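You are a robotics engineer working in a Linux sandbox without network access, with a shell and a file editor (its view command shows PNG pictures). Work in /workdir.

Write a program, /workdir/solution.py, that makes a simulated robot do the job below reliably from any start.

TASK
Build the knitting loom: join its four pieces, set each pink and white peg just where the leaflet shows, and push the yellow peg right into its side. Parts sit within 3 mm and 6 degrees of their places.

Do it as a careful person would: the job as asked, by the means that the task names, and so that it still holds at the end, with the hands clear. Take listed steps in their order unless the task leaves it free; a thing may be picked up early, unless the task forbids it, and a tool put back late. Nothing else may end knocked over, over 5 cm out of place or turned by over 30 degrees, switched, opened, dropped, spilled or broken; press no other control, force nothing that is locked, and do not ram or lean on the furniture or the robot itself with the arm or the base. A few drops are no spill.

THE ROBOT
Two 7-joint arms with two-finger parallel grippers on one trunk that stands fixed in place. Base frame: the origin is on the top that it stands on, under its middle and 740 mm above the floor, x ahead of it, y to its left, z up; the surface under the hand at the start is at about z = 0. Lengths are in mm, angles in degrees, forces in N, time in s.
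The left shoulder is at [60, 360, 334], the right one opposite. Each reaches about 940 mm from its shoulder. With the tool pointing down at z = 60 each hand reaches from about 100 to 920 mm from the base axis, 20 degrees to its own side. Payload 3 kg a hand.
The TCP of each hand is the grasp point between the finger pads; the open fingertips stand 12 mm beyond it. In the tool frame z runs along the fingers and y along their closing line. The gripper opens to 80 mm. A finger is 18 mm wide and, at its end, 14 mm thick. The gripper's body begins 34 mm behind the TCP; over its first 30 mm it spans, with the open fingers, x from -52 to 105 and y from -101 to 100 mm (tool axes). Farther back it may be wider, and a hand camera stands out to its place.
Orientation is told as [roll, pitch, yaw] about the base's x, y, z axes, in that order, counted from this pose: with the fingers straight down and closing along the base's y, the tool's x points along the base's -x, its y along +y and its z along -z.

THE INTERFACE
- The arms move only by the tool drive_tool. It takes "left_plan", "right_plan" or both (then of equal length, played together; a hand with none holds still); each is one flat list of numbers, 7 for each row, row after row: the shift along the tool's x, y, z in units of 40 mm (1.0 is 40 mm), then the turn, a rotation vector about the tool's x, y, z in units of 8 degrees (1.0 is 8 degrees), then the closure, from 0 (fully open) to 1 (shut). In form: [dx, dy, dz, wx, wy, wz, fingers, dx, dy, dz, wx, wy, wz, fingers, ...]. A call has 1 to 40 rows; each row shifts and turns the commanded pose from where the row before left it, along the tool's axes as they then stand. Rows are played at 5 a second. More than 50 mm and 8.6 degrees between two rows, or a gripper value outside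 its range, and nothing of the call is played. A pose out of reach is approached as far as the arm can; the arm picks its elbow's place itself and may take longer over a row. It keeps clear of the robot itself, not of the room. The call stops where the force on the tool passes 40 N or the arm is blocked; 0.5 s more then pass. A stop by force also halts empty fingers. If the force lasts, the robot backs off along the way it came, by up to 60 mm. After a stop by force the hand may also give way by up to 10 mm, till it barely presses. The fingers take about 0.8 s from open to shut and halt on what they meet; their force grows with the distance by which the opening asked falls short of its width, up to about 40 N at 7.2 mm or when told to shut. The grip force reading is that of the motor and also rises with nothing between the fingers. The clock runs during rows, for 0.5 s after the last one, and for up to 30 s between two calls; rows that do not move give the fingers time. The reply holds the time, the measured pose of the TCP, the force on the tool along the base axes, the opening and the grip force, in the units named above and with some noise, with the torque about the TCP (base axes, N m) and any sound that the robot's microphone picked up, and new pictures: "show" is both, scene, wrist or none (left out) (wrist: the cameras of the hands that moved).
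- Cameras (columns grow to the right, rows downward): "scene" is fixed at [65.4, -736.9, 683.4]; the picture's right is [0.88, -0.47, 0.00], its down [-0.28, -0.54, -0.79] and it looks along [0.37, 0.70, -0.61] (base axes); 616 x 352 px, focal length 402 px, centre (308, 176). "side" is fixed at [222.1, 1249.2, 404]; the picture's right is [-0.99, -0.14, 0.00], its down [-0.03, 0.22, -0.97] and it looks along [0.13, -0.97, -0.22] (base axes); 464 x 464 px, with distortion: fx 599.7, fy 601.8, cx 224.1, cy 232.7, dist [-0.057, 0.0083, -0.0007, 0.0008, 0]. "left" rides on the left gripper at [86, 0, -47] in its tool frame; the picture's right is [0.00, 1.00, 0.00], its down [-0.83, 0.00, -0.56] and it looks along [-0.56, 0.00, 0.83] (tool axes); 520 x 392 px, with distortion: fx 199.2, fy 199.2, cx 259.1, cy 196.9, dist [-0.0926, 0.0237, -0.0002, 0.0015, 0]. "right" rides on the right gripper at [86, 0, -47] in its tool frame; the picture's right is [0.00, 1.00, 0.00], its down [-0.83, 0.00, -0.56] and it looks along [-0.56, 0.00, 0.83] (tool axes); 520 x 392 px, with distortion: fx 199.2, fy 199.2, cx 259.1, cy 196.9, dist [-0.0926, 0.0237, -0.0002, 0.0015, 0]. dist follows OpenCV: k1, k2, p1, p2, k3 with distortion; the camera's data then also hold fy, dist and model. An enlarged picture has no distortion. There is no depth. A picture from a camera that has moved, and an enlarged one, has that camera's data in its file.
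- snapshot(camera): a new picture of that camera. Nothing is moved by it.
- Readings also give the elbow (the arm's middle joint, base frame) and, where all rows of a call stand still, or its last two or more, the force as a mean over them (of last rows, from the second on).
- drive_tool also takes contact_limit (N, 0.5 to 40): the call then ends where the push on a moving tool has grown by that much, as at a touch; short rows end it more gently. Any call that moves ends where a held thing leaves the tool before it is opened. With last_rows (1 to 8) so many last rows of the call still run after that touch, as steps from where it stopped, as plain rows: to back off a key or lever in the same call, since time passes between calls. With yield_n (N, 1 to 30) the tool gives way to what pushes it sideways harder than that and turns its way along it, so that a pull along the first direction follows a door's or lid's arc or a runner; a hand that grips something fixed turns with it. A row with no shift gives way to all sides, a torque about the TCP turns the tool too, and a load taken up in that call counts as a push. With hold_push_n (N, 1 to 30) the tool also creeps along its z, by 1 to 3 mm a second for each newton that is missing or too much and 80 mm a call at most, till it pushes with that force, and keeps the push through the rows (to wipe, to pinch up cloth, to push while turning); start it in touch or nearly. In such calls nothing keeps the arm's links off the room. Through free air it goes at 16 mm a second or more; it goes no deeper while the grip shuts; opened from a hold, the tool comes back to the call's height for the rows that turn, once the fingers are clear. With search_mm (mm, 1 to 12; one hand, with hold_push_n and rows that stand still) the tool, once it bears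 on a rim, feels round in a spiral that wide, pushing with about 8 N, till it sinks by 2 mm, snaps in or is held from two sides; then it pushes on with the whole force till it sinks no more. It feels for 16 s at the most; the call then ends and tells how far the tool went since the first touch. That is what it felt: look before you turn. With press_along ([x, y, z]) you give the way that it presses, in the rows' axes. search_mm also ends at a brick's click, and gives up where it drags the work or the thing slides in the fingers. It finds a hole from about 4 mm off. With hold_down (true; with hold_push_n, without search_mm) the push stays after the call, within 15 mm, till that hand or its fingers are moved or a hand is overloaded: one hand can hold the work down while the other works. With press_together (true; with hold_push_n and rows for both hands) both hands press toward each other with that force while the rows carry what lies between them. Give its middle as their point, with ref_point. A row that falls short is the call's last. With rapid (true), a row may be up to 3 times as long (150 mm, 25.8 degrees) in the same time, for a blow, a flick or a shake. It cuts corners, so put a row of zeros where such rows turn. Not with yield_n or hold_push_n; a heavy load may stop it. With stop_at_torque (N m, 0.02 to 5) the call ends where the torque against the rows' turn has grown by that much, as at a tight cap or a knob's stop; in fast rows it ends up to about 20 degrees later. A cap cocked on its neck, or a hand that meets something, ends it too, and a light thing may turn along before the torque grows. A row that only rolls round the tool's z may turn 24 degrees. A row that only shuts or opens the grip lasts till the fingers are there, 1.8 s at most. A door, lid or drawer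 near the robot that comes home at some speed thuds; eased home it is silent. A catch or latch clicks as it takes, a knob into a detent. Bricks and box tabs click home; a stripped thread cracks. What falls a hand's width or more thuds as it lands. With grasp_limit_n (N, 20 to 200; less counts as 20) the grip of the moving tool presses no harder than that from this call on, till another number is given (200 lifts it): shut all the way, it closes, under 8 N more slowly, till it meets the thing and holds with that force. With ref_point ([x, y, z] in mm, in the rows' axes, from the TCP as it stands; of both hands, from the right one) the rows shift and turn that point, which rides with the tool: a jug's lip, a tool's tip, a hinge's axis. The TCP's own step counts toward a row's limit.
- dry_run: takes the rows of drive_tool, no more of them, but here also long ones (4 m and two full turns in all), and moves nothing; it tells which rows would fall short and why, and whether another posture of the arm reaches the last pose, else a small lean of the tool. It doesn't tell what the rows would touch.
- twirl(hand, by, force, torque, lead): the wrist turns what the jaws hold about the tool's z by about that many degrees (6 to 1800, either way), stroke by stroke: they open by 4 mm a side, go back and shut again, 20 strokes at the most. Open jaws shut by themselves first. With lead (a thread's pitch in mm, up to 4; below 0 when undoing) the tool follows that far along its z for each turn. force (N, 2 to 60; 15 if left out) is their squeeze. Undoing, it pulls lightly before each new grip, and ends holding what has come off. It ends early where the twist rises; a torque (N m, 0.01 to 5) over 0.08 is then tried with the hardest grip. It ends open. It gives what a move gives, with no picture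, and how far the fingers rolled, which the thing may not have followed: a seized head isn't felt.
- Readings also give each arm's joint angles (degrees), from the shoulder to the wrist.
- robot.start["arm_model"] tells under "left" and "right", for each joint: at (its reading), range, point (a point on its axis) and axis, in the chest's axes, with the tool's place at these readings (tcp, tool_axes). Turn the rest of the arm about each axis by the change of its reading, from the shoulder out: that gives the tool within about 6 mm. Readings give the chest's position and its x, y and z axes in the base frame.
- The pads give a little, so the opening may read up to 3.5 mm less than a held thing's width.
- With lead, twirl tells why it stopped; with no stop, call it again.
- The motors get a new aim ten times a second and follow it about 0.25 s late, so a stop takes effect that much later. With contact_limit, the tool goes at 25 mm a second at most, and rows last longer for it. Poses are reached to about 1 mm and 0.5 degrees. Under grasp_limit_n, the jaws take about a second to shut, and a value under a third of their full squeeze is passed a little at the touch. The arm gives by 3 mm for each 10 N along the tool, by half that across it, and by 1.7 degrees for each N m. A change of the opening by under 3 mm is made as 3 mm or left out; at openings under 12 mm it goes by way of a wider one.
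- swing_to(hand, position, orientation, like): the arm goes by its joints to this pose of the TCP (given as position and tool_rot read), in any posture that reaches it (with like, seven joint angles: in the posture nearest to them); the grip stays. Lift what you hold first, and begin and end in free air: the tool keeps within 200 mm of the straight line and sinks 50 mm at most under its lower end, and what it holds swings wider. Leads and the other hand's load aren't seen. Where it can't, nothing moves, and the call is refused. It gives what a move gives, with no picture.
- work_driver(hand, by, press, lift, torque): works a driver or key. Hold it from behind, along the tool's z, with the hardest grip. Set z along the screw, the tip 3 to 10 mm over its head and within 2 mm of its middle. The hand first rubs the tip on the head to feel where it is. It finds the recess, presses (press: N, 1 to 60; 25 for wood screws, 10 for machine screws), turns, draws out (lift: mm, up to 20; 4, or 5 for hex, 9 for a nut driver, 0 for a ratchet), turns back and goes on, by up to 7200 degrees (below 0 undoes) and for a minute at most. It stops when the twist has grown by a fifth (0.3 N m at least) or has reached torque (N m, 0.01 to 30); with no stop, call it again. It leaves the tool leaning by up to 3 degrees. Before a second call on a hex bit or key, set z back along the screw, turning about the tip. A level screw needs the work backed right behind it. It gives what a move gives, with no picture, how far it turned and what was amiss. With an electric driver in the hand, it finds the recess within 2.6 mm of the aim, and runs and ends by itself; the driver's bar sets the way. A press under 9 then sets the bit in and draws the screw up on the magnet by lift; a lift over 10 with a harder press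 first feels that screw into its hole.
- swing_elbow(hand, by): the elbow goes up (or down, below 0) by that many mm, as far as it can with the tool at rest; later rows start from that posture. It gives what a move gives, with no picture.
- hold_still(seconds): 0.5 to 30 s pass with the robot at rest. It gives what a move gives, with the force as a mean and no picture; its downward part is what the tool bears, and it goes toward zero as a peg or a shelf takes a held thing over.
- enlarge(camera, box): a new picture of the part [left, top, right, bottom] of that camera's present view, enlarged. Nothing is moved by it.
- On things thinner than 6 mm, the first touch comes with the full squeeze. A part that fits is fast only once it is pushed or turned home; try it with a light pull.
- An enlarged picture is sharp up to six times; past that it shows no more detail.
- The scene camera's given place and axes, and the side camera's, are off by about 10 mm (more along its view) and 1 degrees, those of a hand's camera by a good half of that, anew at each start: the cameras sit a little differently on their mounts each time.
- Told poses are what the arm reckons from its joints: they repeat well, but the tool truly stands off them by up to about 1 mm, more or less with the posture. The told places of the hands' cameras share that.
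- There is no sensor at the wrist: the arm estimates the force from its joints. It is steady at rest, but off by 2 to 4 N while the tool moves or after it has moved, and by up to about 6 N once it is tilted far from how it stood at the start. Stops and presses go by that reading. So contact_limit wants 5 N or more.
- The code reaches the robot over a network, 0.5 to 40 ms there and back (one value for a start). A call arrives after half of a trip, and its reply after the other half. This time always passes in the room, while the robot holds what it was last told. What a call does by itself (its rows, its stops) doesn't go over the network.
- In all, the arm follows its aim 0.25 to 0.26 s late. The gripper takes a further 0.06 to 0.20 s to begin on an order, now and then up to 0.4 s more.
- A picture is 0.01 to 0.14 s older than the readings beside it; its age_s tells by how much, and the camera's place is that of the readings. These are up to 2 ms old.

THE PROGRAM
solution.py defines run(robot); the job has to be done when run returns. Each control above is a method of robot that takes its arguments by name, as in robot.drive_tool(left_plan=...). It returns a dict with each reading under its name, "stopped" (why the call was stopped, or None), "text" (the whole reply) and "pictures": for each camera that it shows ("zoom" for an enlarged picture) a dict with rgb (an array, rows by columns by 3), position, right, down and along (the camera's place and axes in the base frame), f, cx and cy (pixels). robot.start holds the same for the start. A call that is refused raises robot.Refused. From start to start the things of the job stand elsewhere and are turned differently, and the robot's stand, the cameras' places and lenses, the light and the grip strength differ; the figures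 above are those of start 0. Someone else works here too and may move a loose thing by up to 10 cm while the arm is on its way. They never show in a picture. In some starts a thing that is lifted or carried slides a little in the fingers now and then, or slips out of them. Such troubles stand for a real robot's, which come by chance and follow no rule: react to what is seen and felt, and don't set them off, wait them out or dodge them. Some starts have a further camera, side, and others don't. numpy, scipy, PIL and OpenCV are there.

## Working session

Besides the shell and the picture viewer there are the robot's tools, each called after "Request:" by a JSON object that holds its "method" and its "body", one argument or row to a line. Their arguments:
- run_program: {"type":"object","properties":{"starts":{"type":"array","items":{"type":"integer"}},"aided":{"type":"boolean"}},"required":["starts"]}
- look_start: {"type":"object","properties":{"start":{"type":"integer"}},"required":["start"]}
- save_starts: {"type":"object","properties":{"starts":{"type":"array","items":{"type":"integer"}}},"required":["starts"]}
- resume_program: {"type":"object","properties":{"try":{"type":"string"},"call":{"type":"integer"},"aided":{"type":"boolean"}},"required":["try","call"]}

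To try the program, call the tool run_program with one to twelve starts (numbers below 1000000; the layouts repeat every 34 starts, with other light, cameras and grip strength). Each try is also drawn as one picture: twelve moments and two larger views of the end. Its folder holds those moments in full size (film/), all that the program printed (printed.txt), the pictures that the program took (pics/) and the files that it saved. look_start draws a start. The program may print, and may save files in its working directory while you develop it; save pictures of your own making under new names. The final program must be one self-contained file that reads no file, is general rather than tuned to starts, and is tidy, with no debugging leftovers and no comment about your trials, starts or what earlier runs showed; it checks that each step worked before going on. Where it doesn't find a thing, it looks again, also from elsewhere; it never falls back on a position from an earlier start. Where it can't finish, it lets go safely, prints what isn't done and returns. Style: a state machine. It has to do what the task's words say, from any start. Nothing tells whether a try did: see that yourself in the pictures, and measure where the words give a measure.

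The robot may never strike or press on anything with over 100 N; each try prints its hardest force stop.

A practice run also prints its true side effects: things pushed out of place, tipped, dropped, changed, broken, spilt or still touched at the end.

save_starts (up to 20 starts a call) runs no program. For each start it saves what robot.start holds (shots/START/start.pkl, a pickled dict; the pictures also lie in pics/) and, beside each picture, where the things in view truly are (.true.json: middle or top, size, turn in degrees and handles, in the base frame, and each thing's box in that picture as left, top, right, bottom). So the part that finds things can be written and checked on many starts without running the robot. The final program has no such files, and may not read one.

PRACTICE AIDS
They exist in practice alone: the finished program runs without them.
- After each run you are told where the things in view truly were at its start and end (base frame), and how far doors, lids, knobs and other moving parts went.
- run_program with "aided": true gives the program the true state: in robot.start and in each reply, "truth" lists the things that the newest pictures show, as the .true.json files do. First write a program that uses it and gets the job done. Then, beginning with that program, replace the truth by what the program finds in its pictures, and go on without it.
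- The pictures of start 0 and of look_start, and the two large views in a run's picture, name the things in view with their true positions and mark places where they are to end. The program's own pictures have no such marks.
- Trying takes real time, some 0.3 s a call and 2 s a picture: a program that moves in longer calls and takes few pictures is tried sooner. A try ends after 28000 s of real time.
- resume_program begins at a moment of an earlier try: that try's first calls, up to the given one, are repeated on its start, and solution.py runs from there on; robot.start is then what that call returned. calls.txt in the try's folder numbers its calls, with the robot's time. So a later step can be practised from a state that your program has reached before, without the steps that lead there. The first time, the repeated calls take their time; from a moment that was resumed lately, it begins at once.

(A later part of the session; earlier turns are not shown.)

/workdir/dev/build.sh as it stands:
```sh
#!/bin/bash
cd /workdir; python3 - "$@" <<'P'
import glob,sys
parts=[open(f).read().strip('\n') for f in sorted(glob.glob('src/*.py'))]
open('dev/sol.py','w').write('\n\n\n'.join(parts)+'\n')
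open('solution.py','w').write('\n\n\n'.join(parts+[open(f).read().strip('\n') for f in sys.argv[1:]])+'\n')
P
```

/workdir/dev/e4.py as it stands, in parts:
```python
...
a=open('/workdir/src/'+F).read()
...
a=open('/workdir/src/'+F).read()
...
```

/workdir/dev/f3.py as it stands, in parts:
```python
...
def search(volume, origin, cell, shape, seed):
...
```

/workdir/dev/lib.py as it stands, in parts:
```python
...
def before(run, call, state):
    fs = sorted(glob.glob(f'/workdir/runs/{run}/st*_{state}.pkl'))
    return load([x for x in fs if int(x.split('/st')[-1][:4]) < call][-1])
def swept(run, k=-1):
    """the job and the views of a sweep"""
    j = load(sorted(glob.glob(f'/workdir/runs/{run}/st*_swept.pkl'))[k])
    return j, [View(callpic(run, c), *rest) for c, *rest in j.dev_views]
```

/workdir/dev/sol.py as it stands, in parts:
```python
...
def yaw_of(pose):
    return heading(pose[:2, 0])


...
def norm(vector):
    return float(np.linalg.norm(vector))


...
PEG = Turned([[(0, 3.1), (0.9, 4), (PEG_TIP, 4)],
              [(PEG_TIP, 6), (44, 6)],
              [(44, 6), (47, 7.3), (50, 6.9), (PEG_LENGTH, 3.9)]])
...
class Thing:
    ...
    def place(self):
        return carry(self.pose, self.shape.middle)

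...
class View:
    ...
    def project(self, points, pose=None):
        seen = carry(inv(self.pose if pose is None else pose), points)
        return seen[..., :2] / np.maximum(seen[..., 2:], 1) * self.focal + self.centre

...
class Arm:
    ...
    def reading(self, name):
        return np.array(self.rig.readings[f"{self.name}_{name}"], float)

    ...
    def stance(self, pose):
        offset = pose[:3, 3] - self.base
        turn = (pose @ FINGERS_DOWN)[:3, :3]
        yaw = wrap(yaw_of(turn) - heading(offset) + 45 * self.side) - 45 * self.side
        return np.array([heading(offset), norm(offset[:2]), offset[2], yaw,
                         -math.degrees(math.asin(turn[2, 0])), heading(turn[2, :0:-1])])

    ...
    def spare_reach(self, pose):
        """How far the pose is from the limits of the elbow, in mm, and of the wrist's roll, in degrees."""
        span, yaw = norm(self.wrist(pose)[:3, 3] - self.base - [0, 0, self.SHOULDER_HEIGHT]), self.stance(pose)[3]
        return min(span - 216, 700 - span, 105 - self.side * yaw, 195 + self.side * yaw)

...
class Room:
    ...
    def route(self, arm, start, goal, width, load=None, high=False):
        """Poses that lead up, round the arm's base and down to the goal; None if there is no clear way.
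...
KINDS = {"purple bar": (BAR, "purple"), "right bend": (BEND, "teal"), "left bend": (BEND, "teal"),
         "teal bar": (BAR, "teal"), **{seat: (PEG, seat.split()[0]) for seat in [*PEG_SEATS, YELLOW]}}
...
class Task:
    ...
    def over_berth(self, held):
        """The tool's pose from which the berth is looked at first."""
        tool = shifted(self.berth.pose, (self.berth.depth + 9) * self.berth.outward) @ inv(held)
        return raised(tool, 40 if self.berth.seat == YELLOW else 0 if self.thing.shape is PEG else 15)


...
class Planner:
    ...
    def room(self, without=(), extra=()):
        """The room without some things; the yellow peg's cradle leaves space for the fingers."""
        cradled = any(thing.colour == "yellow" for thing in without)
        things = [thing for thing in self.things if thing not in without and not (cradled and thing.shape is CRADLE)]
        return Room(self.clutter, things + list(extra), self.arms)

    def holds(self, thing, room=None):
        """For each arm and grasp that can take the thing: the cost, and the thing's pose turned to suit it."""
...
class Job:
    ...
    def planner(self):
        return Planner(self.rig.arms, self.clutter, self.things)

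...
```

Request:
{"method": "run_program", "body": {
  "starts": [225,201,204,207,210,213,216,219]
}}

```text
start 225: the program ran to its end; ended at 906 s after 686 calls; force stops 0; side effects: none; picture: runs/068_start225/film.png
truly, at the start (base frame, mm): knitting loom bar middle [278.0, -436.0, 11.0], turned -21.0 degrees; knitting loom bar middle [384.0, -346.0, 11.0], turned 5.0 degrees; knitting loom bend middle [229.0, -266.0, 11.0], turned -37.0 degrees; knitting loom bend middle [134.0, -540.0, 11.0], turned -8.0 degrees; loom peg middle [149.0, -34.0, 26.0], turned 158.0 degrees; loom peg middle [206.0, -133.0, 36.0], turned -79.0 degrees; loom peg middle [172.0, 30.0, 26.0], turned -80.0 degrees; loom peg middle [249.0, -124.0, 36.0], turned -79.0 degrees; loom peg middle [283.0, -73.0, 36.0], turned -79.0 degrees; loom peg middle [292.0, -116.0, 36.0], turned -79.0 degrees; loom peg middle [259.0, 17.0, 26.0], turned -136.0 degrees; loom peg middle [220.0, -688.0, 36.0], turned -103.0 degrees; loom peg middle [32.0, -660.0, 26.0], turned 151.0 degrees; loom peg middle [263.0, -697.0, 36.0], turned -103.0 degrees; loom peg middle [253.0, -740.0, 36.0], turned -103.0 degrees; loom peg middle [306.0, -707.0, 36.0], turned -103.0 degrees
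truly, at the end (base frame, mm): knitting loom bar middle [338.0, 183.0, 11.0], turned -89.0 degrees; knitting loom bar middle [438.0, 184.0, 11.0], turned 91.0 degrees; knitting loom bend middle [389.0, 94.0, 11.0], turned -90.0 degrees; knitting loom bend middle [387.0, 273.0, 11.0], turned 91.0 degrees; loom peg middle [435.0, 107.0, 34.0], turned -94.0 degrees; loom peg middle [367.0, 287.0, 34.0], turned -5.0 degrees; loom peg middle [370.0, 80.0, 34.0], turned -36.0 degrees; loom peg middle [338.0, 221.0, 34.0], turned -72.0 degrees; loom peg middle [438.0, 184.0, 34.0], turned -38.0 degrees; loom peg middle [339.0, 145.0, 34.0], turned -33.0 degrees; loom peg middle [433.0, 261.0, 34.0], turned -145.0 degrees; loom peg middle [343.0, 107.0, 34.0], turned 20.0 degrees; loom peg middle [406.0, 287.0, 34.0], turned -161.0 degrees; loom peg middle [438.0, 146.0, 34.0], turned 15.0 degrees; loom peg middle [338.0, 183.0, 34.0], turned 48.0 degrees; loom peg middle [408.0, 80.0, 34.0], turned -33.0 degrees
call 95 FETCH: the teal bend is not where it was
The loom is built.
tasks 22 setbacks 1 calls 686 clock 905.9 real 1247

start 201: the program ran to its end; ended at 1358 s after 1052 calls; force stops 0; side effects: none; picture: runs/068_start201/film.png
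truly, at the start (base frame, mm): knitting loom bar middle [199.0, -35.0, 11.0], turned 126.0 degrees; knitting loom bar middle [309.0, -220.0, 11.0], turned -146.0 degrees; knitting loom bend middle [322.0, 127.0, 11.0], turned 91.0 degrees; knitting loom bend middle [401.0, -18.0, 11.0], turned -3.0 degrees; loom peg middle [200.0, 222.0, 26.0], turned -141.0 degrees; loom peg middle [269.0, 218.0, 36.0], turned -90.0 degrees; loom peg middle [313.0, 262.0, 36.0], turned -90.0 degrees; loom peg middle [313.0, 218.0, 36.0], turned -90.0 degrees; loom peg middle [357.0, 262.0, 36.0], turned -90.0 degrees; loom peg middle [357.0, 218.0, 36.0], turned -90.0 degrees; loom peg middle [401.0, 262.0, 36.0], turned -90.0 degrees; loom peg middle [172.0, -164.0, 26.0], turned 56.0 degrees; loom peg middle [234.0, -435.0, 26.0], turned -115.0 degrees; loom peg middle [208.0, -285.0, 26.0], turned 12.0 degrees; loom peg middle [168.0, -237.0, 26.0], turned -21.0 degrees; loom peg middle [413.0, -217.0, 26.0], turned -66.0 degrees
truly, at the end (base frame, mm): knitting loom bar middle [298.0, 3.0, 11.0], turned 75.0 degrees; knitting loom bar middle [201.0, 30.0, 11.0], turned -105.0 degrees; knitting loom bend middle [273.0, 103.0, 11.0], turned 75.0 degrees; knitting loom bend middle [227.0, -71.0, 11.0], turned -105.0 degrees; loom peg middle [295.0, 111.0, 34.0], turned -173.0 degrees; loom peg middle [307.0, 40.0, 34.0], turned -138.0 degrees; loom peg middle [202.0, 29.0, 34.0], turned -48.0 degrees; loom peg middle [242.0, -88.0, 34.0], turned -94.0 degrees; loom peg middle [225.0, 102.0, 34.0], turned -33.0 degrees; loom peg middle [186.0, -46.0, 34.0], turned -49.0 degrees; loom peg middle [288.0, -34.0, 34.0], turned -134.0 degrees; loom peg middle [211.0, 66.0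, 34.0], turned 83.0 degrees; loom peg middle [258.0, 121.0, 34.0], turned 105.0 degrees; loom peg middle [204.0, -79.0, 34.0], turned 106.0 degrees; loom peg middle [192.0, -7.0, 34.0], turned 11.0 degrees; loom peg middle [275.0, -70.0, 34.0], turned -44.0 degrees
CARRY: chaos
call 280 FETCH: the pink peg is not where it was
CARRY: chaos
CARRY: chaos
CARRY: chaos
CARRY: chaos
The loom is built.
tasks 31 setbacks 1 calls 1052 clock 1357.5 real 1821

start 204: the program ran to its end; ended at 1621 s after 1288 calls; force stops 0; side effects: none; picture: runs/068_start204/film.png
truly, at the start (base frame, mm): knitting loom bar middle [207.0, -142.0, 11.0], turned -75.0 degrees; knitting loom bar middle [363.0, 153.0, 11.0], turned -160.0 degrees; knitting loom bend middle [272.0, -12.0, 11.0], turned -94.0 degrees; knitting loom bend middle [427.0, -106.0, 11.0], turned -80.0 degrees; loom peg middle [308.0, 336.0, 26.0], turned -92.0 degrees; loom peg middle [364.0, 316.0, 36.0], turned -118.0 degrees; loom peg middle [439.0, 380.0, 6.0], turned 162.0 degrees; loom peg middle [402.0, 296.0, 36.0], turned -118.0 degrees; loom peg middle [462.0, 314.0, 36.0], turned -118.0 degrees; loom peg middle [410.0, 235.0, 6.0], turned 152.0 degrees; loom peg middle [530.0, 295.0, 26.0], turned 170.0 degrees; loom peg middle [228.0, -239.0, 26.0], turned 178.0 degrees; loom peg middle [250.0, -349.0, 26.0], turned 96.0 degrees; loom peg middle [432.0, -291.0, 26.0], turned 61.0 degrees; loom peg middle [408.0, -355.0, 36.0], turned -111.0 degrees; loom peg middle [465.0, -330.0, 36.0], turned -111.0 degrees
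truly, at the end (base frame, mm): knitting loom bar middle [302.0, 62.0, 11.0], turned -165.0 degrees; knitting loom bar middle [327.0, -34.0, 11.0], turned 15.0 degrees; knitting loom bend middle [228.0, -9.0, 11.0], turned -165.0 degrees; knitting loom bend middle [402.0, 37.0, 11.0], turned 14.0 degrees; loom peg middle [328.0, -34.0, 34.0], turned -130.0 degrees; loom peg middle [253.0, -50.0, 34.0], turned 168.0 degrees; loom peg middle [410.0, 59.0, 34.0], turned 77.0 degrees; loom peg middle [339.0, 72.0, 34.0], turned -149.0 degrees; loom peg middle [210.0, 6.0, 34.0], turned 105.0 degrees; loom peg middle [400.0, -11.0, 34.0], turned 41.0 degrees; loom peg middle [265.0, 53.0, 34.0], turned 77.0 degrees; loom peg middle [229.0, 39.0, 34.0], turned -172.0 degrees; loom peg middle [377.0, 78.0, 34.0], turned -166.0 degrees; loom peg middle [291.0, -44.0, 34.0], turned 21.0 degrees; loom peg middle [364.0, -25.0, 34.0], turned -86.0 degrees; loom peg middle [420.0, 22.0, 34.0], turned -53.0 degrees
CARRY: chaos
CARRY: chaos
CARRY: chaos
CARRY: chaos
call 992 CHOOSE: no white peg is to be seen
call 1043 CHOOSE: found no way to set the white peg 1
call 1092 CHOOSE: found no way to set the white peg 1
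call 1141 CHOOSE: found no way to set the white peg 1
call 1190 CHOOSE: found no way to set the white peg 1
call 1239 CHOOSE: found no way to set the white peg 1
call 1288 CHOOSE: found no way to set the white peg 1
Not done: white peg 1, yellow peg
tasks 32 setbacks 7 calls 1288 clock 1621.2 real 2177

start 207: the program ran to its end; ended at 1548 s after 1196 calls; force stops 0; side effects: none; picture: runs/068_start207/film.png
truly, at the start (base frame, mm): knitting loom bar middle [209.0, -313.0, 11.0], turned -60.0 degrees; knitting loom bar middle [416.0, -192.0, 11.0], turned -96.0 degrees; knitting loom bend middle [358.0, -365.0, 11.0], turned -141.0 degrees; loom peg middle [241.0, 140.0, 26.0], turned -58.0 degrees; loom peg middle [326.0, 38.0, 36.0], turned -113.0 degrees; loom peg middle [384.0, 61.0, 36.0], turned -113.0 degrees; loom peg middle [367.0, 21.0, 36.0], turned -113.0 degrees; loom peg middle [424.0, 45.0, 36.0], turned -113.0 degrees; loom peg middle [407.0, 4.0, 36.0], turned -113.0 degrees; loom peg middle [508.0, 25.0, 6.0], turned -81.0 degrees; loom peg middle [248.0, -459.0, 26.0], turned -122.0 degrees; loom peg middle [292.0, -627.0, 26.0], turned -137.0 degrees; loom peg middle [313.0, -508.0, 36.0], turned -90.0 degrees; loom peg middle [313.0, -552.0, 36.0], turned -90.0 degrees; loom peg middle [357.0, -508.0, 36.0], turned -90.0 degrees; loom peg middle [357.0, -552.0, 36.0], turned -90.0 degrees
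truly, at the end (base frame, mm): knitting loom bar middle [450.0, 260.0, 11.0], turned 134.0 degrees; knitting loom bar middle [378.0, 190.0, 11.0], turned -46.0 degrees; knitting loom bend middle [476.0, 160.0, 11.0], turned -46.0 degrees; knitting loom bend middle [352.0, 290.0, 11.0], turned 134.0 degrees; loom peg middle [378.0, 190.0, 34.0], turned -75.0 degrees; loom peg middle [499.0, 163.0, 34.0], turned -92.0 degrees; loom peg middle [476.0, 232.0, 34.0], turned -92.0 degrees; loom peg middle [424.0, 287.0, 34.0], turned -94.0 degrees; loom peg middle [434.0, 138.0, 34.0], turned -102.0 degrees; loom peg middle [328.0, 248.0, 34.0], turned -102.0 degrees; loom peg middle [356.0, 313.0, 34.0], turned 25.0 degrees; loom peg middle [476.0, 116.0, 7.0], turned 102.0 degrees; loom peg middle [450.0, 260.0, 34.0], turned -58.0 degrees; loom peg middle [472.0, 137.0, 34.0], turned -3.0 degrees; loom peg middle [352.0, 217.0, 34.0], turned -124.0 degrees; loom peg middle [405.0, 163.0, 34.0], turned 27.0 degrees
call 70 CARRY: the right hand did not arrive: stopped in row 25 (right hand): the held thing left the tool; the commanded pose is now the measured one
CARRY: chaos
CARRY: chaos
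CARRY: chaos
CARRY: chaos
call 900 CHOOSE: no white peg is to be seen
call 951 CHOOSE: found no way to set the white peg 3
call 1000 CHOOSE: found no way to set the white peg 3
call 1049 CHOOSE: found no way to set the white peg 3
call 1098 CHOOSE: found no way to set the white peg 3
call 1147 CHOOSE: found no way to set the white peg 3
call 1196 CHOOSE: found no way to set the white peg 3
Not done: white peg 3, yellow peg
tasks 27 setbacks 8 calls 1196 clock 1547.9 real 2098

start 210: the program ran to its end; ended at 2150 s after 1634 calls; force stops 1, the hardest at 40 N; side effects: none; picture: runs/068_start210/film.png
truly, at the start (base frame, mm): knitting loom bar middle [214.0, -267.0, 11.0], turned -93.0 degrees; knitting loom bar middle [276.0, -90.0, 11.0], turned -149.0 degrees; knitting loom bend middle [230.0, 40.0, 11.0], turned 90.0 degrees; knitting loom bend middle [357.0, -255.0, 11.0], turned -173.0 degrees; loom peg middle [84.0, 179.0, 26.0], turned -130.0 degrees; loom peg middle [233.0, 203.0, 36.0], turned -89.0 degrees; loom peg middle [277.0, 247.0, 36.0], turned -89.0 degrees; loom peg middle [277.0, 203.0, 36.0], turned -89.0 degrees; loom peg middle [321.0, 248.0, 36.0], turned -89.0 degrees; loom peg middle [397.0, 87.0, 26.0], turned -141.0 degrees; loom peg middle [365.0, 249.0, 36.0], turned -89.0 degrees; loom peg middle [211.0, -453.0, 26.0], turned -7.0 degrees; loom peg middle [238.0, -585.0, 26.0], turned -81.0 degrees; loom peg middle [284.0, -335.0, 26.0], turned 57.0 degrees; loom peg middle [313.0, -452.0, 36.0], turned -90.0 degrees; loom peg middle [357.0, -408.0, 36.0], turned -90.0 degrees
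truly, at the end (base frame, mm): knitting loom bar middle [345.0, -33.0, 11.0], turned -75.0 degrees; knitting loom bend middle [273.0, 42.0, 11.0], turned 104.0 degrees; knitting loom bend middle [320.0, -132.0, 11.0], turned -76.0 degrees; loom peg middle [321.0, 40.0, 34.0], turned -104.0 degrees; loom peg middle [305.0, -149.0, 34.0], turned -20.0 degrees; loom peg middle [361.0, -107.0, 34.0], turned -139.0 degrees; loom peg middle [345.0, -32.0, 34.0], turned -15.0 degrees; loom peg middle [238.0, -21.0, 34.0], turned -80.0 degrees; loom peg middle [251.0, 50.0, 34.0], turned -133.0 degrees; loom peg middle [359.0, -207.0, 7.0], turned -168.0 degrees; loom peg middle [248.0, -57.0, 34.0], turned 27.0 degrees; loom peg middle [335.0, 4.0, 34.0], turned -13.0 degrees; loom peg middle [272.0, -130.0, 34.0], turned 26.0 degrees; loom peg middle [342.0, -140.0, 34.0], turned -43.0 degrees; loom peg middle [377.0, -176.0, 7.0], turned 19.0 degrees; loom peg middle [355.0, -69.0, 34.0], turned 155.0 degrees
call 74 LAY: the left hand did not arrive: stopped in row 2 (left hand): the force on the tool changed by as much as was asked; the commanded pose now lies on the row's line, as far along as the tool got
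call 141 CARRY: the left hand did not arrive: stopped in row 22 (left hand): the held thing left the tool; the commanded pose is now the measured one
call 254 CARRY: the teal bend is not seen in the hand
call 372 CARRY: the left hand did not arrive: stopped in row 39 (left hand): the held thing left the tool; the commanded pose is now the measured one
CARRY: chaos
CARRY: chaos
call 807 CARRY: the left hand did not arrive: out of reach
call 873 CARRY: the left hand did not arrive: out of reach
call 940 CARRY: the left hand did not arrive: out of reach
call 1007 CARRY: the left hand did not arrive: out of reach
CARRY: chaos
CARRY: chaos
call 1389 CHOOSE: found no way to set the white peg 6
call 1438 CHOOSE: found no way to set the white peg 6
call 1487 CHOOSE: found no way to set the white peg 6
call 1536 CHOOSE: found no way to set the white peg 6
call 1585 CHOOSE: found no way to set the white peg 6
call 1634 CHOOSE: found no way to set the white peg 6
Not done: white peg 6, white peg 7, yellow peg
tasks 35 setbacks 14 calls 1634 clock 2149.5 real 2725

start 213: the program ran to its end; ended at 1444 s after 1044 calls; force stops 0; side effects: none; picture: runs/068_start213/film.png
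truly, at the start (base frame, mm): knitting loom bar middle [213.0, -254.0, 11.0], turned 132.0 degrees; knitting loom bar middle [219.0, -402.0, 11.0], turned -57.0 degrees; knitting loom bend middle [361.0, -271.0, 11.0], turned -101.0 degrees; knitting loom bend middle [415.0, -514.0, 11.0], turned -90.0 degrees; loom peg middle [66.0, -184.0, 26.0], turned 152.0 degrees; loom peg middle [281.0, -78.0, 36.0], turned -113.0 degrees; loom peg middle [338.0, -55.0, 36.0], turned -113.0 degrees; loom peg middle [321.0, -95.0, 36.0], turned -113.0 degrees; loom peg middle [379.0, -72.0, 36.0], turned -113.0 degrees; loom peg middle [361.0, -113.0, 36.0], turned -113.0 degrees; loom peg middle [419.0, -90.0, 36.0], turned -113.0 degrees; loom peg middle [246.0, -723.0, 36.0], turned -92.0 degrees; loom peg middle [107.0, -685.0, 26.0], turned 58.0 degrees; loom peg middle [237.0, -640.0, 26.0], turned -63.0 degrees; loom peg middle [288.0, -769.0, 36.0], turned -92.0 degrees; loom peg middle [334.0, -726.0, 36.0], turned -92.0 degrees
truly, at the end (base frame, mm): knitting loom bar middle [372.0, 165.0, 11.0], turned -89.0 degrees; knitting loom bar middle [472.0, 166.0, 11.0], turned 91.0 degrees; knitting loom bend middle [420.0, 256.0, 11.0], turned 91.0 degrees; knitting loom bend middle [423.0, 76.0, 11.0], turned -89.0 degrees; loom peg middle [373.0, 128.0, 34.0], turned -162.0 degrees; loom peg middle [371.0, 203.0, 34.0], turned -128.0 degrees; loom peg middle [469.0, 90.0, 34.0], turned 26.0 degrees; loom peg middle [404.0, 63.0, 34.0], turned -103.0 degrees; loom peg middle [471.0, 166.0, 34.0], turned -88.0 degrees; loom peg middle [401.0, 269.0, 34.0], turned -80.0 degrees; loom peg middle [466.0, 243.0, 34.0], turned -93.0 degrees; loom peg middle [374.0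, 242.0, 34.0], turned -3.0 degrees; loom peg middle [472.0, 128.0, 34.0], turned -1.0 degrees; loom peg middle [471.0, 204.0, 34.0], turned 31.0 degrees; loom peg middle [372.0, 165.0, 34.0], turned 3.0 degrees; loom peg middle [439.0, 270.0, 34.0], turned 14.0 degrees
CARRY: chaos
CARRY: chaos
CARRY: chaos
CARRY: chaos
call 848 LAY: the right hand did not arrive: stopped in row 1 (right hand): the force on the tool changed by as much as was asked; the commanded pose now lies on the row's line, as far along as the tool got
CARRY: chaos
The loom is built.
tasks 31 setbacks 1 calls 1044 clock 1443.8 real 1819

start 216: the program ran to its end; ended at 1637 s after 1318 calls; force stops 0; side effects: none; picture: runs/068_start216/film.png
truly, at the start (base frame, mm): knitting loom bar middle [305.0, -325.0, 11.0], turned 8.0 degrees; knitting loom bar middle [287.0, -504.0, 11.0], turned 53.0 degrees; knitting loom bend middle [363.0, -241.0, 11.0], turned -97.0 degrees; knitting loom bend middle [111.0, -560.0, 11.0], turned 138.0 degrees; loom peg middle [221.0, -28.0, 26.0], turned -27.0 degrees; loom peg middle [156.0, -220.0, 26.0], turned 90.0 degrees; loom peg middle [243.0, 9.0, 26.0], turned -133.0 degrees; loom peg middle [313.0, -132.0, 36.0], turned -90.0 degrees; loom peg middle [316.0, -18.0, 26.0], turned -10.0 degrees; loom peg middle [369.0, -173.0, 26.0], turned 163.0 degrees; loom peg middle [401.0, -88.0, 36.0], turned -90.0 degrees; loom peg middle [280.0, -614.0, 26.0], turned 91.0 degrees; loom peg middle [149.0, -699.0, 26.0], turned -131.0 degrees; loom peg middle [313.0, -708.0, 36.0], turned -90.0 degrees; loom peg middle [271.0, -837.0, 26.0], turned 103.0 degrees; loom peg middle [357.0, -708.0, 36.0], turned -90.0 degrees
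truly, at the end (base frame, mm): knitting loom bar middle [357.0, 176.0, 11.0], turned -90.0 degrees; knitting loom bar middle [457.0, 175.0, 11.0], turned 90.0 degrees; knitting loom bend middle [407.0, 86.0, 11.0], turned -90.0 degrees; knitting loom bend middle [406.0, 265.0, 11.0], turned 90.0 degrees; loom peg middle [357.0, 214.0, 34.0], turned -29.0 degrees; loom peg middle [457.0, 175.0, 34.0], turned 169.0 degrees; loom peg middle [357.0, 138.0, 34.0], turned -138.0 degrees; loom peg middle [387.0, 279.0, 34.0], turned -42.0 degrees; loom peg middle [388.0, 72.0, 34.0], turned -72.0 degrees; loom peg middle [453.0, 252.0, 34.0], turned -151.0 degrees; loom peg middle [453.0, 99.0, 34.0], turned -73.0 degrees; loom peg middle [457.0, 137.0, 34.0], turned -137.0 degrees; loom peg middle [361.0, 99.0, 34.0], turned 5.0 degrees; loom peg middle [360.0, 252.0, 34.0], turned 3.0 degrees; loom peg middle [357.0, 176.0, 34.0], turned -103.0 degrees; loom peg middle [426.0, 72.0, 34.0], turned -3.0 degrees
call 68 CARRY: the left hand did not arrive: stopped in row 4 (left hand): the held thing left the tool; the commanded pose is now the measured one
CARRY: chaos
CARRY: chaos
CARRY: chaos
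CARRY: chaos
call 945 CHECK: the white peg is not where it was
call 1022 CHOOSE: found no way to set the white peg 6
call 1073 CHOOSE: found no way to set the white peg 6
call 1122 CHOOSE: found no way to set the white peg 6
call 1171 CHOOSE: found no way to set the white peg 6
call 1220 CHOOSE: found no way to set the white peg 6
call 1269 CHOOSE: found no way to set the white peg 6
call 1318 CHOOSE: found no way to set the white peg 6
Not done: white peg 6, yellow peg
tasks 30 setbacks 9 calls 1318 clock 1636.7 real 2249

start 219: the program ran to its end; ended at 1244 s after 953 calls; force stops 0; side effects: none; picture: runs/068_start219/film.png
truly, at the start (base frame, mm): knitting loom bar middle [200.0, -12.0, 11.0], turned -5.0 degrees; knitting loom bar middle [361.0, 26.0, 11.0], turned -9.0 degrees; knitting loom bend middle [269.0, 124.0, 11.0], turned -99.0 degrees; knitting loom bend middle [272.0, -136.0, 11.0], turned 152.0 degrees; loom peg middle [205.0, 272.0, 26.0], turned 60.0 degrees; loom peg middle [290.0, 295.0, 36.0], turned -108.0 degrees; loom peg middle [346.0, 323.0, 36.0], turned -108.0 degrees; loom peg middle [332.0, 282.0, 36.0], turned -108.0 degrees; loom peg middle [387.0, 310.0, 36.0], turned -108.0 degrees; loom peg middle [374.0, 268.0, 36.0], turned -108.0 degrees; loom peg middle [429.0, 297.0, 36.0], turned -108.0 degrees; loom peg middle [170.0, -182.0, 26.0], turned 157.0 degrees; loom peg middle [206.0, -254.0, 26.0], turned -172.0 degrees; loom peg middle [313.0, -308.0, 36.0], turned -90.0 degrees; loom peg middle [313.0, -352.0, 36.0], turned -90.0 degrees; loom peg middle [318.0, -261.0, 26.0], turned 20.0 degrees
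truly, at the end (base frame, mm): knitting loom bar middle [374.0, 556.0, 11.0], turned -90.0 degrees; knitting loom bar middle [474.0, 555.0, 11.0], turned -90.0 degrees; knitting loom bend middle [424.0, 645.0, 11.0], turned 90.0 degrees; knitting loom bend middle [424.0, 466.0, 11.0], turned -91.0 degrees; loom peg middle [470.0, 632.0, 34.0], turned -18.0 degrees; loom peg middle [374.0, 594.0, 34.0], turned -79.0 degrees; loom peg middle [474.0, 555.0, 34.0], turned -124.0 degrees; loom peg middle [470.0, 479.0, 34.0], turned -95.0 degrees; loom peg middle [405.0, 659.0, 34.0], turned -146.0 degrees; loom peg middle [374.0, 518.0, 34.0], turned -56.0 degrees; loom peg middle [404.0, 453.0, 34.0], turned -78.0 degrees; loom peg middle [378.0, 632.0, 34.0], turned -57.0 degrees; loom peg middle [378.0, 480.0, 34.0], turned 152.0 degrees; loom peg middle [443.0, 659.0, 34.0], turned -17.0 degrees; loom peg middle [374.0, 556.0, 34.0], turned 86.0 degrees; loom peg middle [474.0, 517.0, 34.0], turned -16.0 degrees
CARRY: chaos
CARRY: chaos
CARRY: chaos
CARRY: chaos
CARRY: chaos
The loom is built.
tasks 30 setbacks 0 calls 953 clock 1244.2 real 1560
```

```bash
cd /workdir && bash dev/build.sh; cat > dev/where.py <<'E'
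import sys
sys.path.insert(0,'/workdir/dev')
from lib import *
for run,call in [a.split(':') for a in sys.argv[1:]]:
    job=before(run,int(call)+1,'choose')
    print(run,call,'site',job.loom.site[:2,3].round(),round(yaw_of(job.loom.site)),'open',[s for s in KINDS if s not in job.loom.parts])
    for t in job.things:
        if t.shape is PEG and t not in job.loom.parts.values():
            p=inv(job.loom.site)@t.pose
            print('  ',t.name,t.place.round(),'in loom frame tip',p[:3,3].round(),'axis',p[:3,2].round(2),'holds',len(job.planner.holds(t)))
E
python3 dev/where.py 068_start204:1043 068_start207:951 068_start210:1389 068_start216:1022; for s in 204 207 210 216; do grep -A1 "CHAOS drop" runs/068_start$s/log.txt | grep -v '^--' | tail -3; done
```

```text
068_start204 1043 site [315.  14.] -165 open ['white peg 1', 'yellow peg']
   white peg [349.  -6.   7.] in loom frame tip [-54.  29.   6.] axis [ 1.   -0.04  0.04] holds 0
   yellow peg [ 352. -236.   16.] in loom frame tip [  3. 260.  16.] axis [ 0.94 -0.34 -0.  ] holds 36
068_start207 951 site [414. 225.] 133 open ['white peg 3', 'yellow peg']
   white peg [476. 116.   7.] in loom frame tip [-135.    7.    6.] axis [0.46 0.89 0.04] holds 0
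   yellow peg [ 474. -319.   17.] in loom frame tip [-449.  309.   17.] axis [ 0.48  0.88 -0.  ] holds 17
068_start210 1389 site [297. -44.] -74 open ['white peg 6', 'white peg 7', 'yellow peg']
   white peg [ 377. -176.    8.] in loom frame tip [175.  46.   7.] axis [-0.99 -0.15  0.04] holds 0
   white peg [ 360. -206.    8.] in loom frame tip [200.  19.   7.] axis [-1.   -0.07  0.04] holds 0
   yellow peg [ 484. -344.   17.] in loom frame tip [354. 122.  17.] axis [-0.56 -0.83  0.  ] holds 29
068_start216 1022 site [406. 176.] -90 open ['white peg 6', 'yellow peg']
   white peg [ 503. -368.    8.] in loom frame tip [519.  98.   7.] axis [ 0.98 -0.21  0.04] holds 0
   yellow peg [ 444. -531.   16.] in loom frame tip [720.  56.  15.] axis [-0.5  -0.86  0.02] holds 19
  CHAOS at [ 335.7 -109.9  120.1]
  CHAOS drop white peg 22 26
  CHAOS at [302.9  62.9 118.8]
  CHAOS at [278.4  -3.2 118.7]
  CHAOS drop white peg 31 41
  CHAOS at [442.3 125.6 126. ]
  CHAOS at [ 360.4 -160.5  119.9]
  CHAOS drop white peg 23 38
  CHAOS at [ 334.9 -163.2  117.2]
  CHAOS at [320.7 -31.2 119.7]
  CHAOS drop white peg 14 33
  CHAOS at [ 478.4 -310.6  117.8]
```

```bash
cd /workdir && cat > dev/seek.py <<'E'
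"""montage of the sweep pictures that show a point best: RUN K x y"""
import sys
sys.path.insert(0,'/workdir/dev')
from lib import *
def crops(run,k,x,y,n=2,half=130):
    j,views=swept(run,k); out=[]
    c=[]
    for v in views:
        u=v.project(np.array([[x,y,10.]]))[0]; h,w=v.rgb.shape[:2]
        if 40<u[0]<w-40 and 40<u[1]<h-40: c.append((norm(v.eye-[x,y,10]),v,u))
    for d,v,u in sorted(c,key=lambda a:a[0])[:n]:
        im=cv2.getRectSubPix(np.ascontiguousarray(v.rgb[...,::-1]),(2*half,2*half),tuple(map(float,u)))
        out.append(cv2.resize(im,(320,320),interpolation=cv2.INTER_CUBIC))
    return out+[np.zeros((320,320,3),np.uint8)]*(n-len(out))
if __name__=='__main__':
    ims=[]
    for a in sys.argv[1:]:
        run,k,x,y=a.split(':'); ims+=crops(run,int(k),float(x),float(y))
    while len(ims)%4: ims.append(np.zeros_like(ims[0]))
    cv2.imwrite('/tmp/a.png',np.vstack([np.hstack(ims[i:i+4]) for i in range(0,len(ims),4)]))
E
python3 dev/seek.py 068_start204:-1:315:14 068_start207:-1:440:170 068_start210:-1:330:-140 068_start216:-1:407:175
```

```text
(no output)
```

View /tmp/a.png

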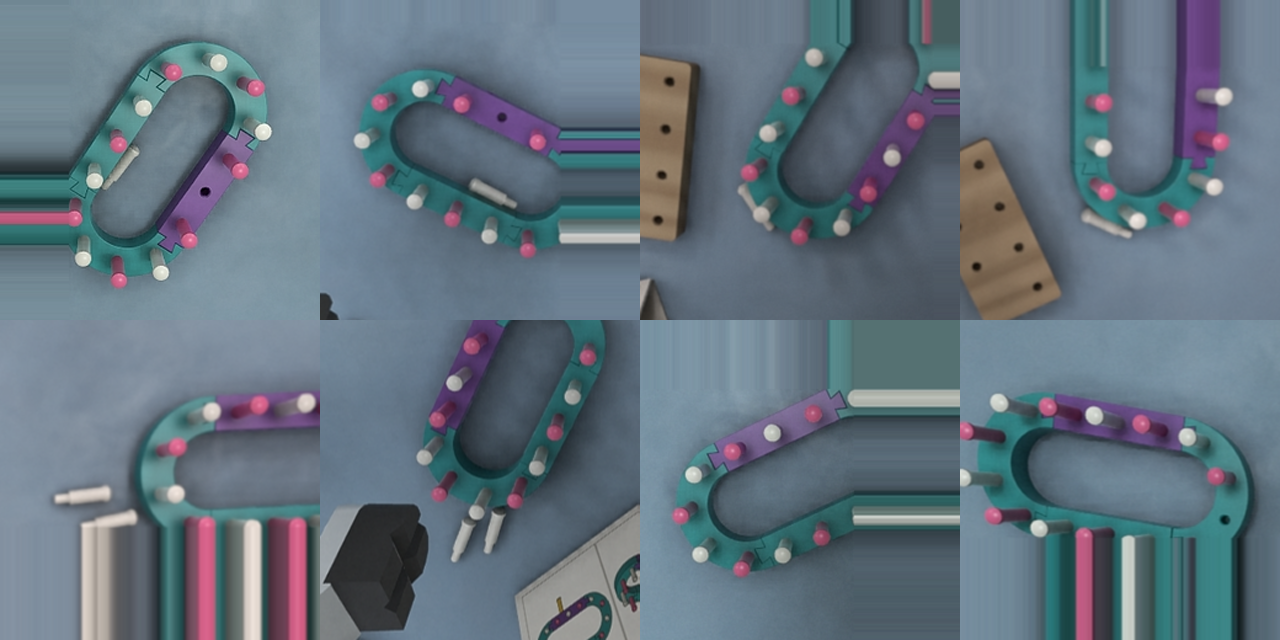

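```bash
cd /workdir && grep -v "fit\|meas" runs/068_start210/log.txt | grep -B9 -A3 "TROUBLE the left hand did not arrive: out of reach" | cut -c1-230 | head -60; echo ......; grep -n "!" runs/068_start210/log.txt | grep -v "as much as" | cut -c1-260 | head
```

```text
    ! 787 drive_tool stopped in row 1 (right hand): it sank and bears again, or is held from two sides; the com  [([261.3, -94.8, 42.9], [-1.7, -0.5, -0.3])]
SEAT call 788 clock 1078.5 real 1521
RELEASE call 791 clock 1079.6 real 1524
CHECK call 794 clock 1083.0 real 1527
  tumbled []
CHOOSE call 795 clock 1083.0 real 1527
  task pink peg [452.  56.   7.] -> spot [422. 488.   5.] left cost 16.61 pick [-39. 524.  18.  22. -28.   0.] put [ 15. 391.  16. -75. -28.   0.]
FETCH call 798 clock 1091.4 real 1536
CARRY call 806 clock 1104.3 real 1544
  TROUBLE the left hand did not arrive: out of reach
RECOVER call 807 clock 1108.0 real 1546
    ! 809 drive_tool stopped in row 22 (left hand): the force on the tool changed by as much as was asked; the   [([465.6, 29.2, 16.1], [-0.6, -2.8, -0.3])]
SURVEY call 813 clock 1120.2 real 1555
  found {'wood_f': 3, 'teal_f': 3, 'purple_f': 1, 'pink': 7, 'white': 7, 'yellow': 1} lying 1 seated 10 MB 447
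  tumbled []
CHOOSE call 864 clock 1155.0 real 1636
  task pink peg [428.  46.   6.] -> spot [422. 488.   5.] left cost 8.2 pick [-40. 509.  17.  16. -28.  -0.] put [ 16. 389.  16. -76. -28.   0.]
FETCH call 865 clock 1155.0 real 1648
CARRY call 872 clock 1197.5 real 1655
  TROUBLE the left hand did not arrive: out of reach
RECOVER call 873 clock 1201.0 real 1658
SURVEY call 879 clock 1212.5 real 1664
  found {'wood_f': 3, 'teal_f': 3, 'purple_f': 1, 'pink': 7, 'white': 7, 'yellow': 1} lying 1 seated 10 MB 447
  tumbled []
CHOOSE call 930 clock 1246.3 real 1748
  task pink peg [430.  47.   6.] -> spot [422. 488.   5.] left cost 8.25 pick [-39. 510.  17.  16. -28.   0.] put [ 16. 389.  16. -76. -28.   0.]
FETCH call 931 clock 1246.3 real 1762
CARRY call 939 clock 1289.3 real 1771
  TROUBLE the left hand did not arrive: out of reach
RECOVER call 940 clock 1292.8 real 1774
SURVEY call 946 clock 1304.5 real 1781
  found {'wood_f': 3, 'teal_f': 3, 'purple_f': 1, 'pink': 7, 'white': 7, 'yellow': 1} lying 1 seated 10 MB 447
  tumbled []
CHOOSE call 997 clock 1336.5 real 1840
  task pink peg [430.  47.   7.] -> spot [422. 488.   5.] left cost 8.27 pick [-39. 510.  18.  16. -28.   0.] put [ 16. 389.  16. -76. -28.   0.]
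FETCH call 998 clock 1336.5 real 1851
CARRY call 1006 clock 1379.1 real 1859
  TROUBLE the left hand did not arrive: out of reach
RECOVER call 1007 clock 1382.5 real 1861
SURVEY call 1013 clock 1394.4 real 1868
  found {'wood_f': 3, 'teal_f': 3, 'purple_f': 1, 'pink': 7, 'white': 7, 'yellow': 1} lying 1 seated 10 MB 447
......
59:    ! 141 drive_tool stopped in row 22 (left hand): the held thing left the tool; the commanded pose is now the  [([443.0, 359.8, 97.3], [0.8, 0.0, 0.3])]
139:    ! 256 drive_tool stopped in row 37 (left hand): the held thing left the tool; the commanded pose is now the  [([340.3, -244.9, 34.7], [1.0, 0.4, 1.3])]
268:    ! 372 drive_tool stopped in row 39 (left hand): the held thing left the tool; the commanded pose is now the  [([258.3, 57.5, 98.4], [-0.6, 0.0, 1.0])]
734:    ! 750 drive_tool stopped in row 1 (right hand): the force on the tool passed its limit at 40 N (the reading  [([570.3, -528.9, 14.1], [-0.6, -0.4, -0.6])]
788:    ! 787 drive_tool stopped in row 1 (right hand): it sank and bears again, or is held from two sides; the com  [([261.3, -94.8, 42.9], [-1.7, -0.5, -0.3])]
```

```bash
cd /workdir && python3 - <<'E'
import glob,re
n=0
for f in sorted(glob.glob('runs/0*/log.txt')):
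    L=open(f).read().split('\n'); task=''; chaos=False; st=''
    if 'call 0 ' in L[0]: n+=1
    else: continue
    for k,l in enumerate(L):
        if l.startswith('  task'): task=l; chaos=False
        if 'CHAOS drop' in l: chaos=True
        if l[:1].isupper(): st=l.split()[0]
        if 'left the tool' in l and l.startswith('    !') and not chaos:
            m=re.search(r'row (\d+)',l); pos=re.search(r'\[\(\[([^\]]*)\]',l)
            print(f.split('/')[1],st,'row',m.group(1),pos and pos.group(1),'|',re.sub(r' +',' ',task.split('cost')[0][7:]))
print(n)
E
```

```text
042_start36 CARRY row 21 None | teal bar [334. -62. 0.] -> spot [480. 330. 0.] left 
048_start110 CARRY row 28 None | white peg [ 403. -718. 0.] -> white peg 6 [425. 268. 8.] right 
048_start117 CARRY row 4 None | teal bar [362. 26. 0.] -> teal bar [442. 590. 0.] left 
048_start118 CARRY row 18 None | teal bend [ 203. -216. 0.] -> left bend [374. 94. 0.] left 
048_start118 CARRY row 5 None | teal bend [ 149. -515. 0.] -> spot [ 242. -811. 0.] right 
051_start126 CARRY row 7 209.2, -34.0, 100.4 | teal bend [213. -1. 0.] -> right bend [ 439. -345. -0.] left 
051_start129 CARRY row 4 297.8, -704.7, 100.3 | teal bend [ 286. -752. 0.] -> left bend [391. 244. -0.] right 
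051_start129 CARRY row 4 420.1, -222.3, 99.5 | teal bar [ 422. -222. 0.] -> teal bar [463. 220. -0.] right 
057_start135 CARRY row 4 257.6, -159.3, 101.9 | purple bar [ 253. -178. 0.] -> purple bar [ 490. -450. 0.] right 
057_start135 CARRY row 4 331.8, 435.3, 101.8 | teal bend [291. 463. 0.] -> spot [313. 29. 0.] left 
057_start160 CARRY row 4 408.4, 30.9, 99.2 | purple bar [409. 34. 0.] -> purple bar [ 495. -295. 0.] right 
057_start163 CARRY row 4 282.8, -281.7, 98.5 | purple bar [ 266. -271. 0.] -> purple bar [377. 170. 0.] left 
057_start168 CARRY row 4 429.8, -38.9, 99.5 | teal bar [430. -39. 0.] -> teal bar [484. 553. 0.] left 
058_start176 CARRY row 8 391.5, -294.6, 100.3 | teal bar [276. -90. 0.] -> teal bar [ 576. -558. -0.] right 
058_start179 CARRY row 16 129.0, -857.1, 101.6 | teal bar [ 220. -402. 0.] -> spot [ 120. -840. 0.] right 
059_start184 CARRY row 4 231.3, -478.4, 102.1 | teal bar [ 239. -461. 0.] -> spot [ 225. -780. 0.] right 
060_start196 CARRY row 4 270.2, -749.6, 98.4 | purple bar [ 269. -751. 0.] -> purple bar [350. 2. 0.] right 
062_start202 CARRY row 17 445.0, 410.8, 97.9 | purple bar [287. -62. 0.] -> purple bar [387. 527. 0.] left 
062_start202 CARRY row 4 229.6, 104.3, 101.2 | teal bend [127. 133. 0.] -> right bend [449. 483. 0.] left 
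063_start211 CARRY row 4 278.7, -297.7, 99.0 | purple bar [ 261. -302. 0.] -> purple bar [425. 152. 0.] left 
063_start214 CARRY row 4 232.3, -27.2, 99.6 | teal bar [233. -29. 0.] -> teal bar [424. 111. 0.] left 
064_start219 CARRY row 4 279.3, 107.7, 99.0 | teal bend [274. 156. 0.] -> left bend [420. 613. 0.] left 
064_start222 CARRY row 37 311.4, -25.3, 195.2 | white peg [ 375. -570. 1.] -> white peg 3 [336. 269. 7.] right 
065_start1 CARRY row 13 381.7, 560.7, 40.8 | purple bar [199. -90. 67.] -> purple bar [387. 542. 0.] left 
066_start25 CARRY row 4 585.2, 30.7, 98.8 | teal bar [586. 30. 0.] -> teal bar [456. 245. 0.] right 
068_start207 CARRY row 25 287.3, -133.9, 101.8 | purple bar [ 210. -312. 0.] -> spot [ 285. -180. 0.] right 
068_start210 CARRY row 22 443.0, 359.8, 97.3 | teal bend [230. 8. 0.] -> spot [466. 403. 0.] left 
068_start210 RECOVER row 37 340.3, -244.9, 34.7 | teal bend [ 390. -251. 0.] -> right bend [ 316. -102. 0.] left 
068_start210 CARRY row 39 258.3, 57.5, 98.4 | teal bend [473. 412. 0.] -> left bend [286. 9. 0.] left 
068_start216 CARRY row 4 304.6, -324.6, 98.9 | purple bar [ 305. -326. 0.] -> purple bar [372. 167. 0.] left 
123
```

```bash
cd /workdir && sed -n '/^CHOOSE call 997/,/^CHOOSE call 1100/p' runs/068_start210/log.txt | grep -v "fit\|meas" | cut -c1-200 | head -24; sed -n '720,740p' runs/068_start210/log.txt | cut -c1-200; cat > /tmp/t1.py <<'E'
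import sys
sys.path.insert(0,'/workdir/dev')
from lib import *
job=before('068_start210',873,'carry'); t=job.task; arm=t.arm
print(arm.reading('joint angles'), arm.stance(arm.pose))
way=job.planner.room([t.thing]).route(arm,arm.pose,t.over_berth(job.held),arm.width,(t.thing.shape,job.held))
for p in way:
    if p is not None: print(arm.stance(p), round(arm.spare_reach(p)))
job=before('068_start210',874,'recover'); arm=job.task.arm
print(arm.reading('joint angles'), arm.stance(arm.pose)); print(job.rig.readings['text'][:600])
print(job.rig.readings['arm_model']['left']['range'])
E
python3 /tmp/t1.py
```

```text
CHOOSE call 997 clock 1336.5 real 1840
  task pink peg [430.  47.   7.] -> spot [422. 488.   5.] left cost 8.27 pick [-39. 510.  18.  16. -28.   0.] put [ 16. 389.  16. -76. -28.   0.]
FETCH call 998 clock 1336.5 real 1851
CARRY call 1006 clock 1379.1 real 1859
  TROUBLE the left hand did not arrive: out of reach
RECOVER call 1007 clock 1382.5 real 1861
SURVEY call 1013 clock 1394.4 real 1868
  found {'wood_f': 3, 'teal_f': 3, 'purple_f': 1, 'pink': 7, 'white': 7, 'yellow': 1} lying 1 seated 10 MB 447
  tumbled []
CHOOSE call 1064 clock 1428.4 real 1939
  task pink peg [430.  46.   6.] -> spot [458. 478.   5.] left cost 15.15 pick [-39. 515.  17.  16. -28.   0.] put [  15.  385.   16. -165.  -28.    0.]
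FETCH call 1065 clock 1428.4 real 1951
CARRY call 1072 clock 1470.8 real 1957
AIM call 1073 clock 1477.5 real 1962
LAY call 1074 clock 1477.5 real 1963
RELEASE call 1076 clock 1479.7 real 1964
CHECK call 1079 clock 1482.1 real 1966
  tumbled []
CHOOSE call 1080 clock 1482.1 real 1966
  task pink peg [457. 478.   5.] -> spot [435. 465.   0.] left cost 5.19 pick [  15.  379.   16. -165.   48.   -0.] put [ 17. 383.  37. -47. -40.   0.]
FETCH call 1081 clock 1482.1 real 1968
CARRY call 1088 clock 1492.4 real 1973
AIM call 1089 clock 1499.5 real 1978
LAY call 1090 clock 1499.5 real 1978
      fit 740 T pink r 6 q 0.99 n 140 [-0.51  0.5  -1.01] [0.62 0.33 0.24]
      fit 740 T pink r 6 q 0.47 n 144 [-0.84  0.08  0.03] [ 0.15  0.08 -1.63]
      fit 740 T pink r 6 q 0.99 n 140 [-0.51  0.5  -1.01] [0.62 0.33 0.24]
      fit 743 T pink r 3 q 0.92 n 129 [-0.21  0.21  0.43] [-0.07 -0.08  0.09]
CARRY call 745 clock 1012.7 real 1466
AIM call 746 clock 1019.0 real 1470
      fit 747 T pink r 2 q 0.46 n 57 [-2.46  0.09 -0.9 ] [ 0.02 -2.36  0.25]
      fit 747 T pink r 2 q 0.18 n 60 [-2.08 -0.06 -0.86] [0.08 2.39 0.39]
      fit 747 T pink r 2 q 0.04 n 46 [-0.11 -0.06 -0.05] [-0.    0.09 -0.02]
      fit 747 T pink r 2 q 0.56 n 48 [-0.66 -0.03 -0.15] [-0.03 -5.29  0.27]
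      fit 747 T pink r 9 q 0.76 n 49 [-1.41 -0.02 -2.68] [-0.31 -6.16  0.29]
      fit 747 T pink r 12 q 0.63 n 49 [ -1.21   0.04 -10.75] [-0.42 -5.95  0.32]
LAY call 747 clock 1019.0 real 1471
RELEASE call 749 clock 1021.5 real 1473
    ! 750 drive_tool stopped in row 1 (right hand): the force on the tool passed its limit at 40 N (the reading  [([570.3, -528.9, 14.1], [-0.6, -0.4, -0.6])]
      fit 752 T pink r 3 q 1.0 n 105 [-0.49  0.79  0.43] [0.3  0.27 0.24]
      fit 752 T pink r 3 q 0.0 n 79 [-0.  0.  0.] [-0.  0. -0.]
      fit 752 T pink r 3 q 0.0 n 82 [-0.  0. -0.] [-0.  0. -0.]
CHECK call 753 clock 1025.1 real 1475
      fit 754 T pink r 6 q 0.99 n 134 [-0.18  0.22  0.11] [-0.32 -0.01 -0.3 ]
  tumbled []
[-103.3  -42.7  141.2  141.9  -29.   -26.3   57.4] [-39.57 507.64  16.1   15.87 -27.4    0.3 ]
[-39.57 507.64 101.6   15.87 -27.4    0.3 ] 89
[-39.57 420.   101.6   15.87 -27.4    0.3 ] 50
[-25.76 420.   101.6   -7.09 -27.44   0.28] 47
[-11.95 420.   101.6  -30.06 -27.48   0.27] 58
[  1.86 420.   101.6  -53.03 -27.52   0.25] 82
[ 15.68 420.   101.6  -76.   -27.57   0.23] 112
[ 15.68 389.47 101.6  -76.   -27.57   0.23] 83
[ 15.68 389.47  25.58 -76.   -27.57   0.23] 107
[-163.5  -20.9  148.9  149.2  -83.2  -32.8   30.2] [ -7.4  416.77 103.1  -38.   -27.     0.6 ]
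clock: 1201.0
left_position: [473.3, 306.1, 103.1]
left_tool_rot: [0.6, -27.0, -45.4]
left_wrist_force: [1.1, -1.4, 0.0]
left_wrist_torque: [0.18, -0.05, -0.1]
left_gripper_width: 10.8
left_grasp_force: 29.9
left_joint angles: [-163.5, -20.9, 148.9, 149.2, -83.2, -32.8, 30.2]
left_elbow: [244.0, 350.1, 604.0]
left hand out of reach, approached as far as the arm can: row 15 (row 15: joint 1, 6 at its end (1 is at the shoulder); short by 33.0 mm and 3.0 degrees)
right_position: [327.4, -627.0, 390.8]
right_tool_rot: [0.2, 25.0, -44.8]
right_wrist_force: [-0.5, -1.3, -1.9]
right_wrist_torque: [0.
[[-164.0, 164.0], [-99.0, 99.0], [-164.0, 164.0], [6.0, 174.0], [-164.0, 164.0], [-33.0, 179.0], [-209.0, 119.0]]
```

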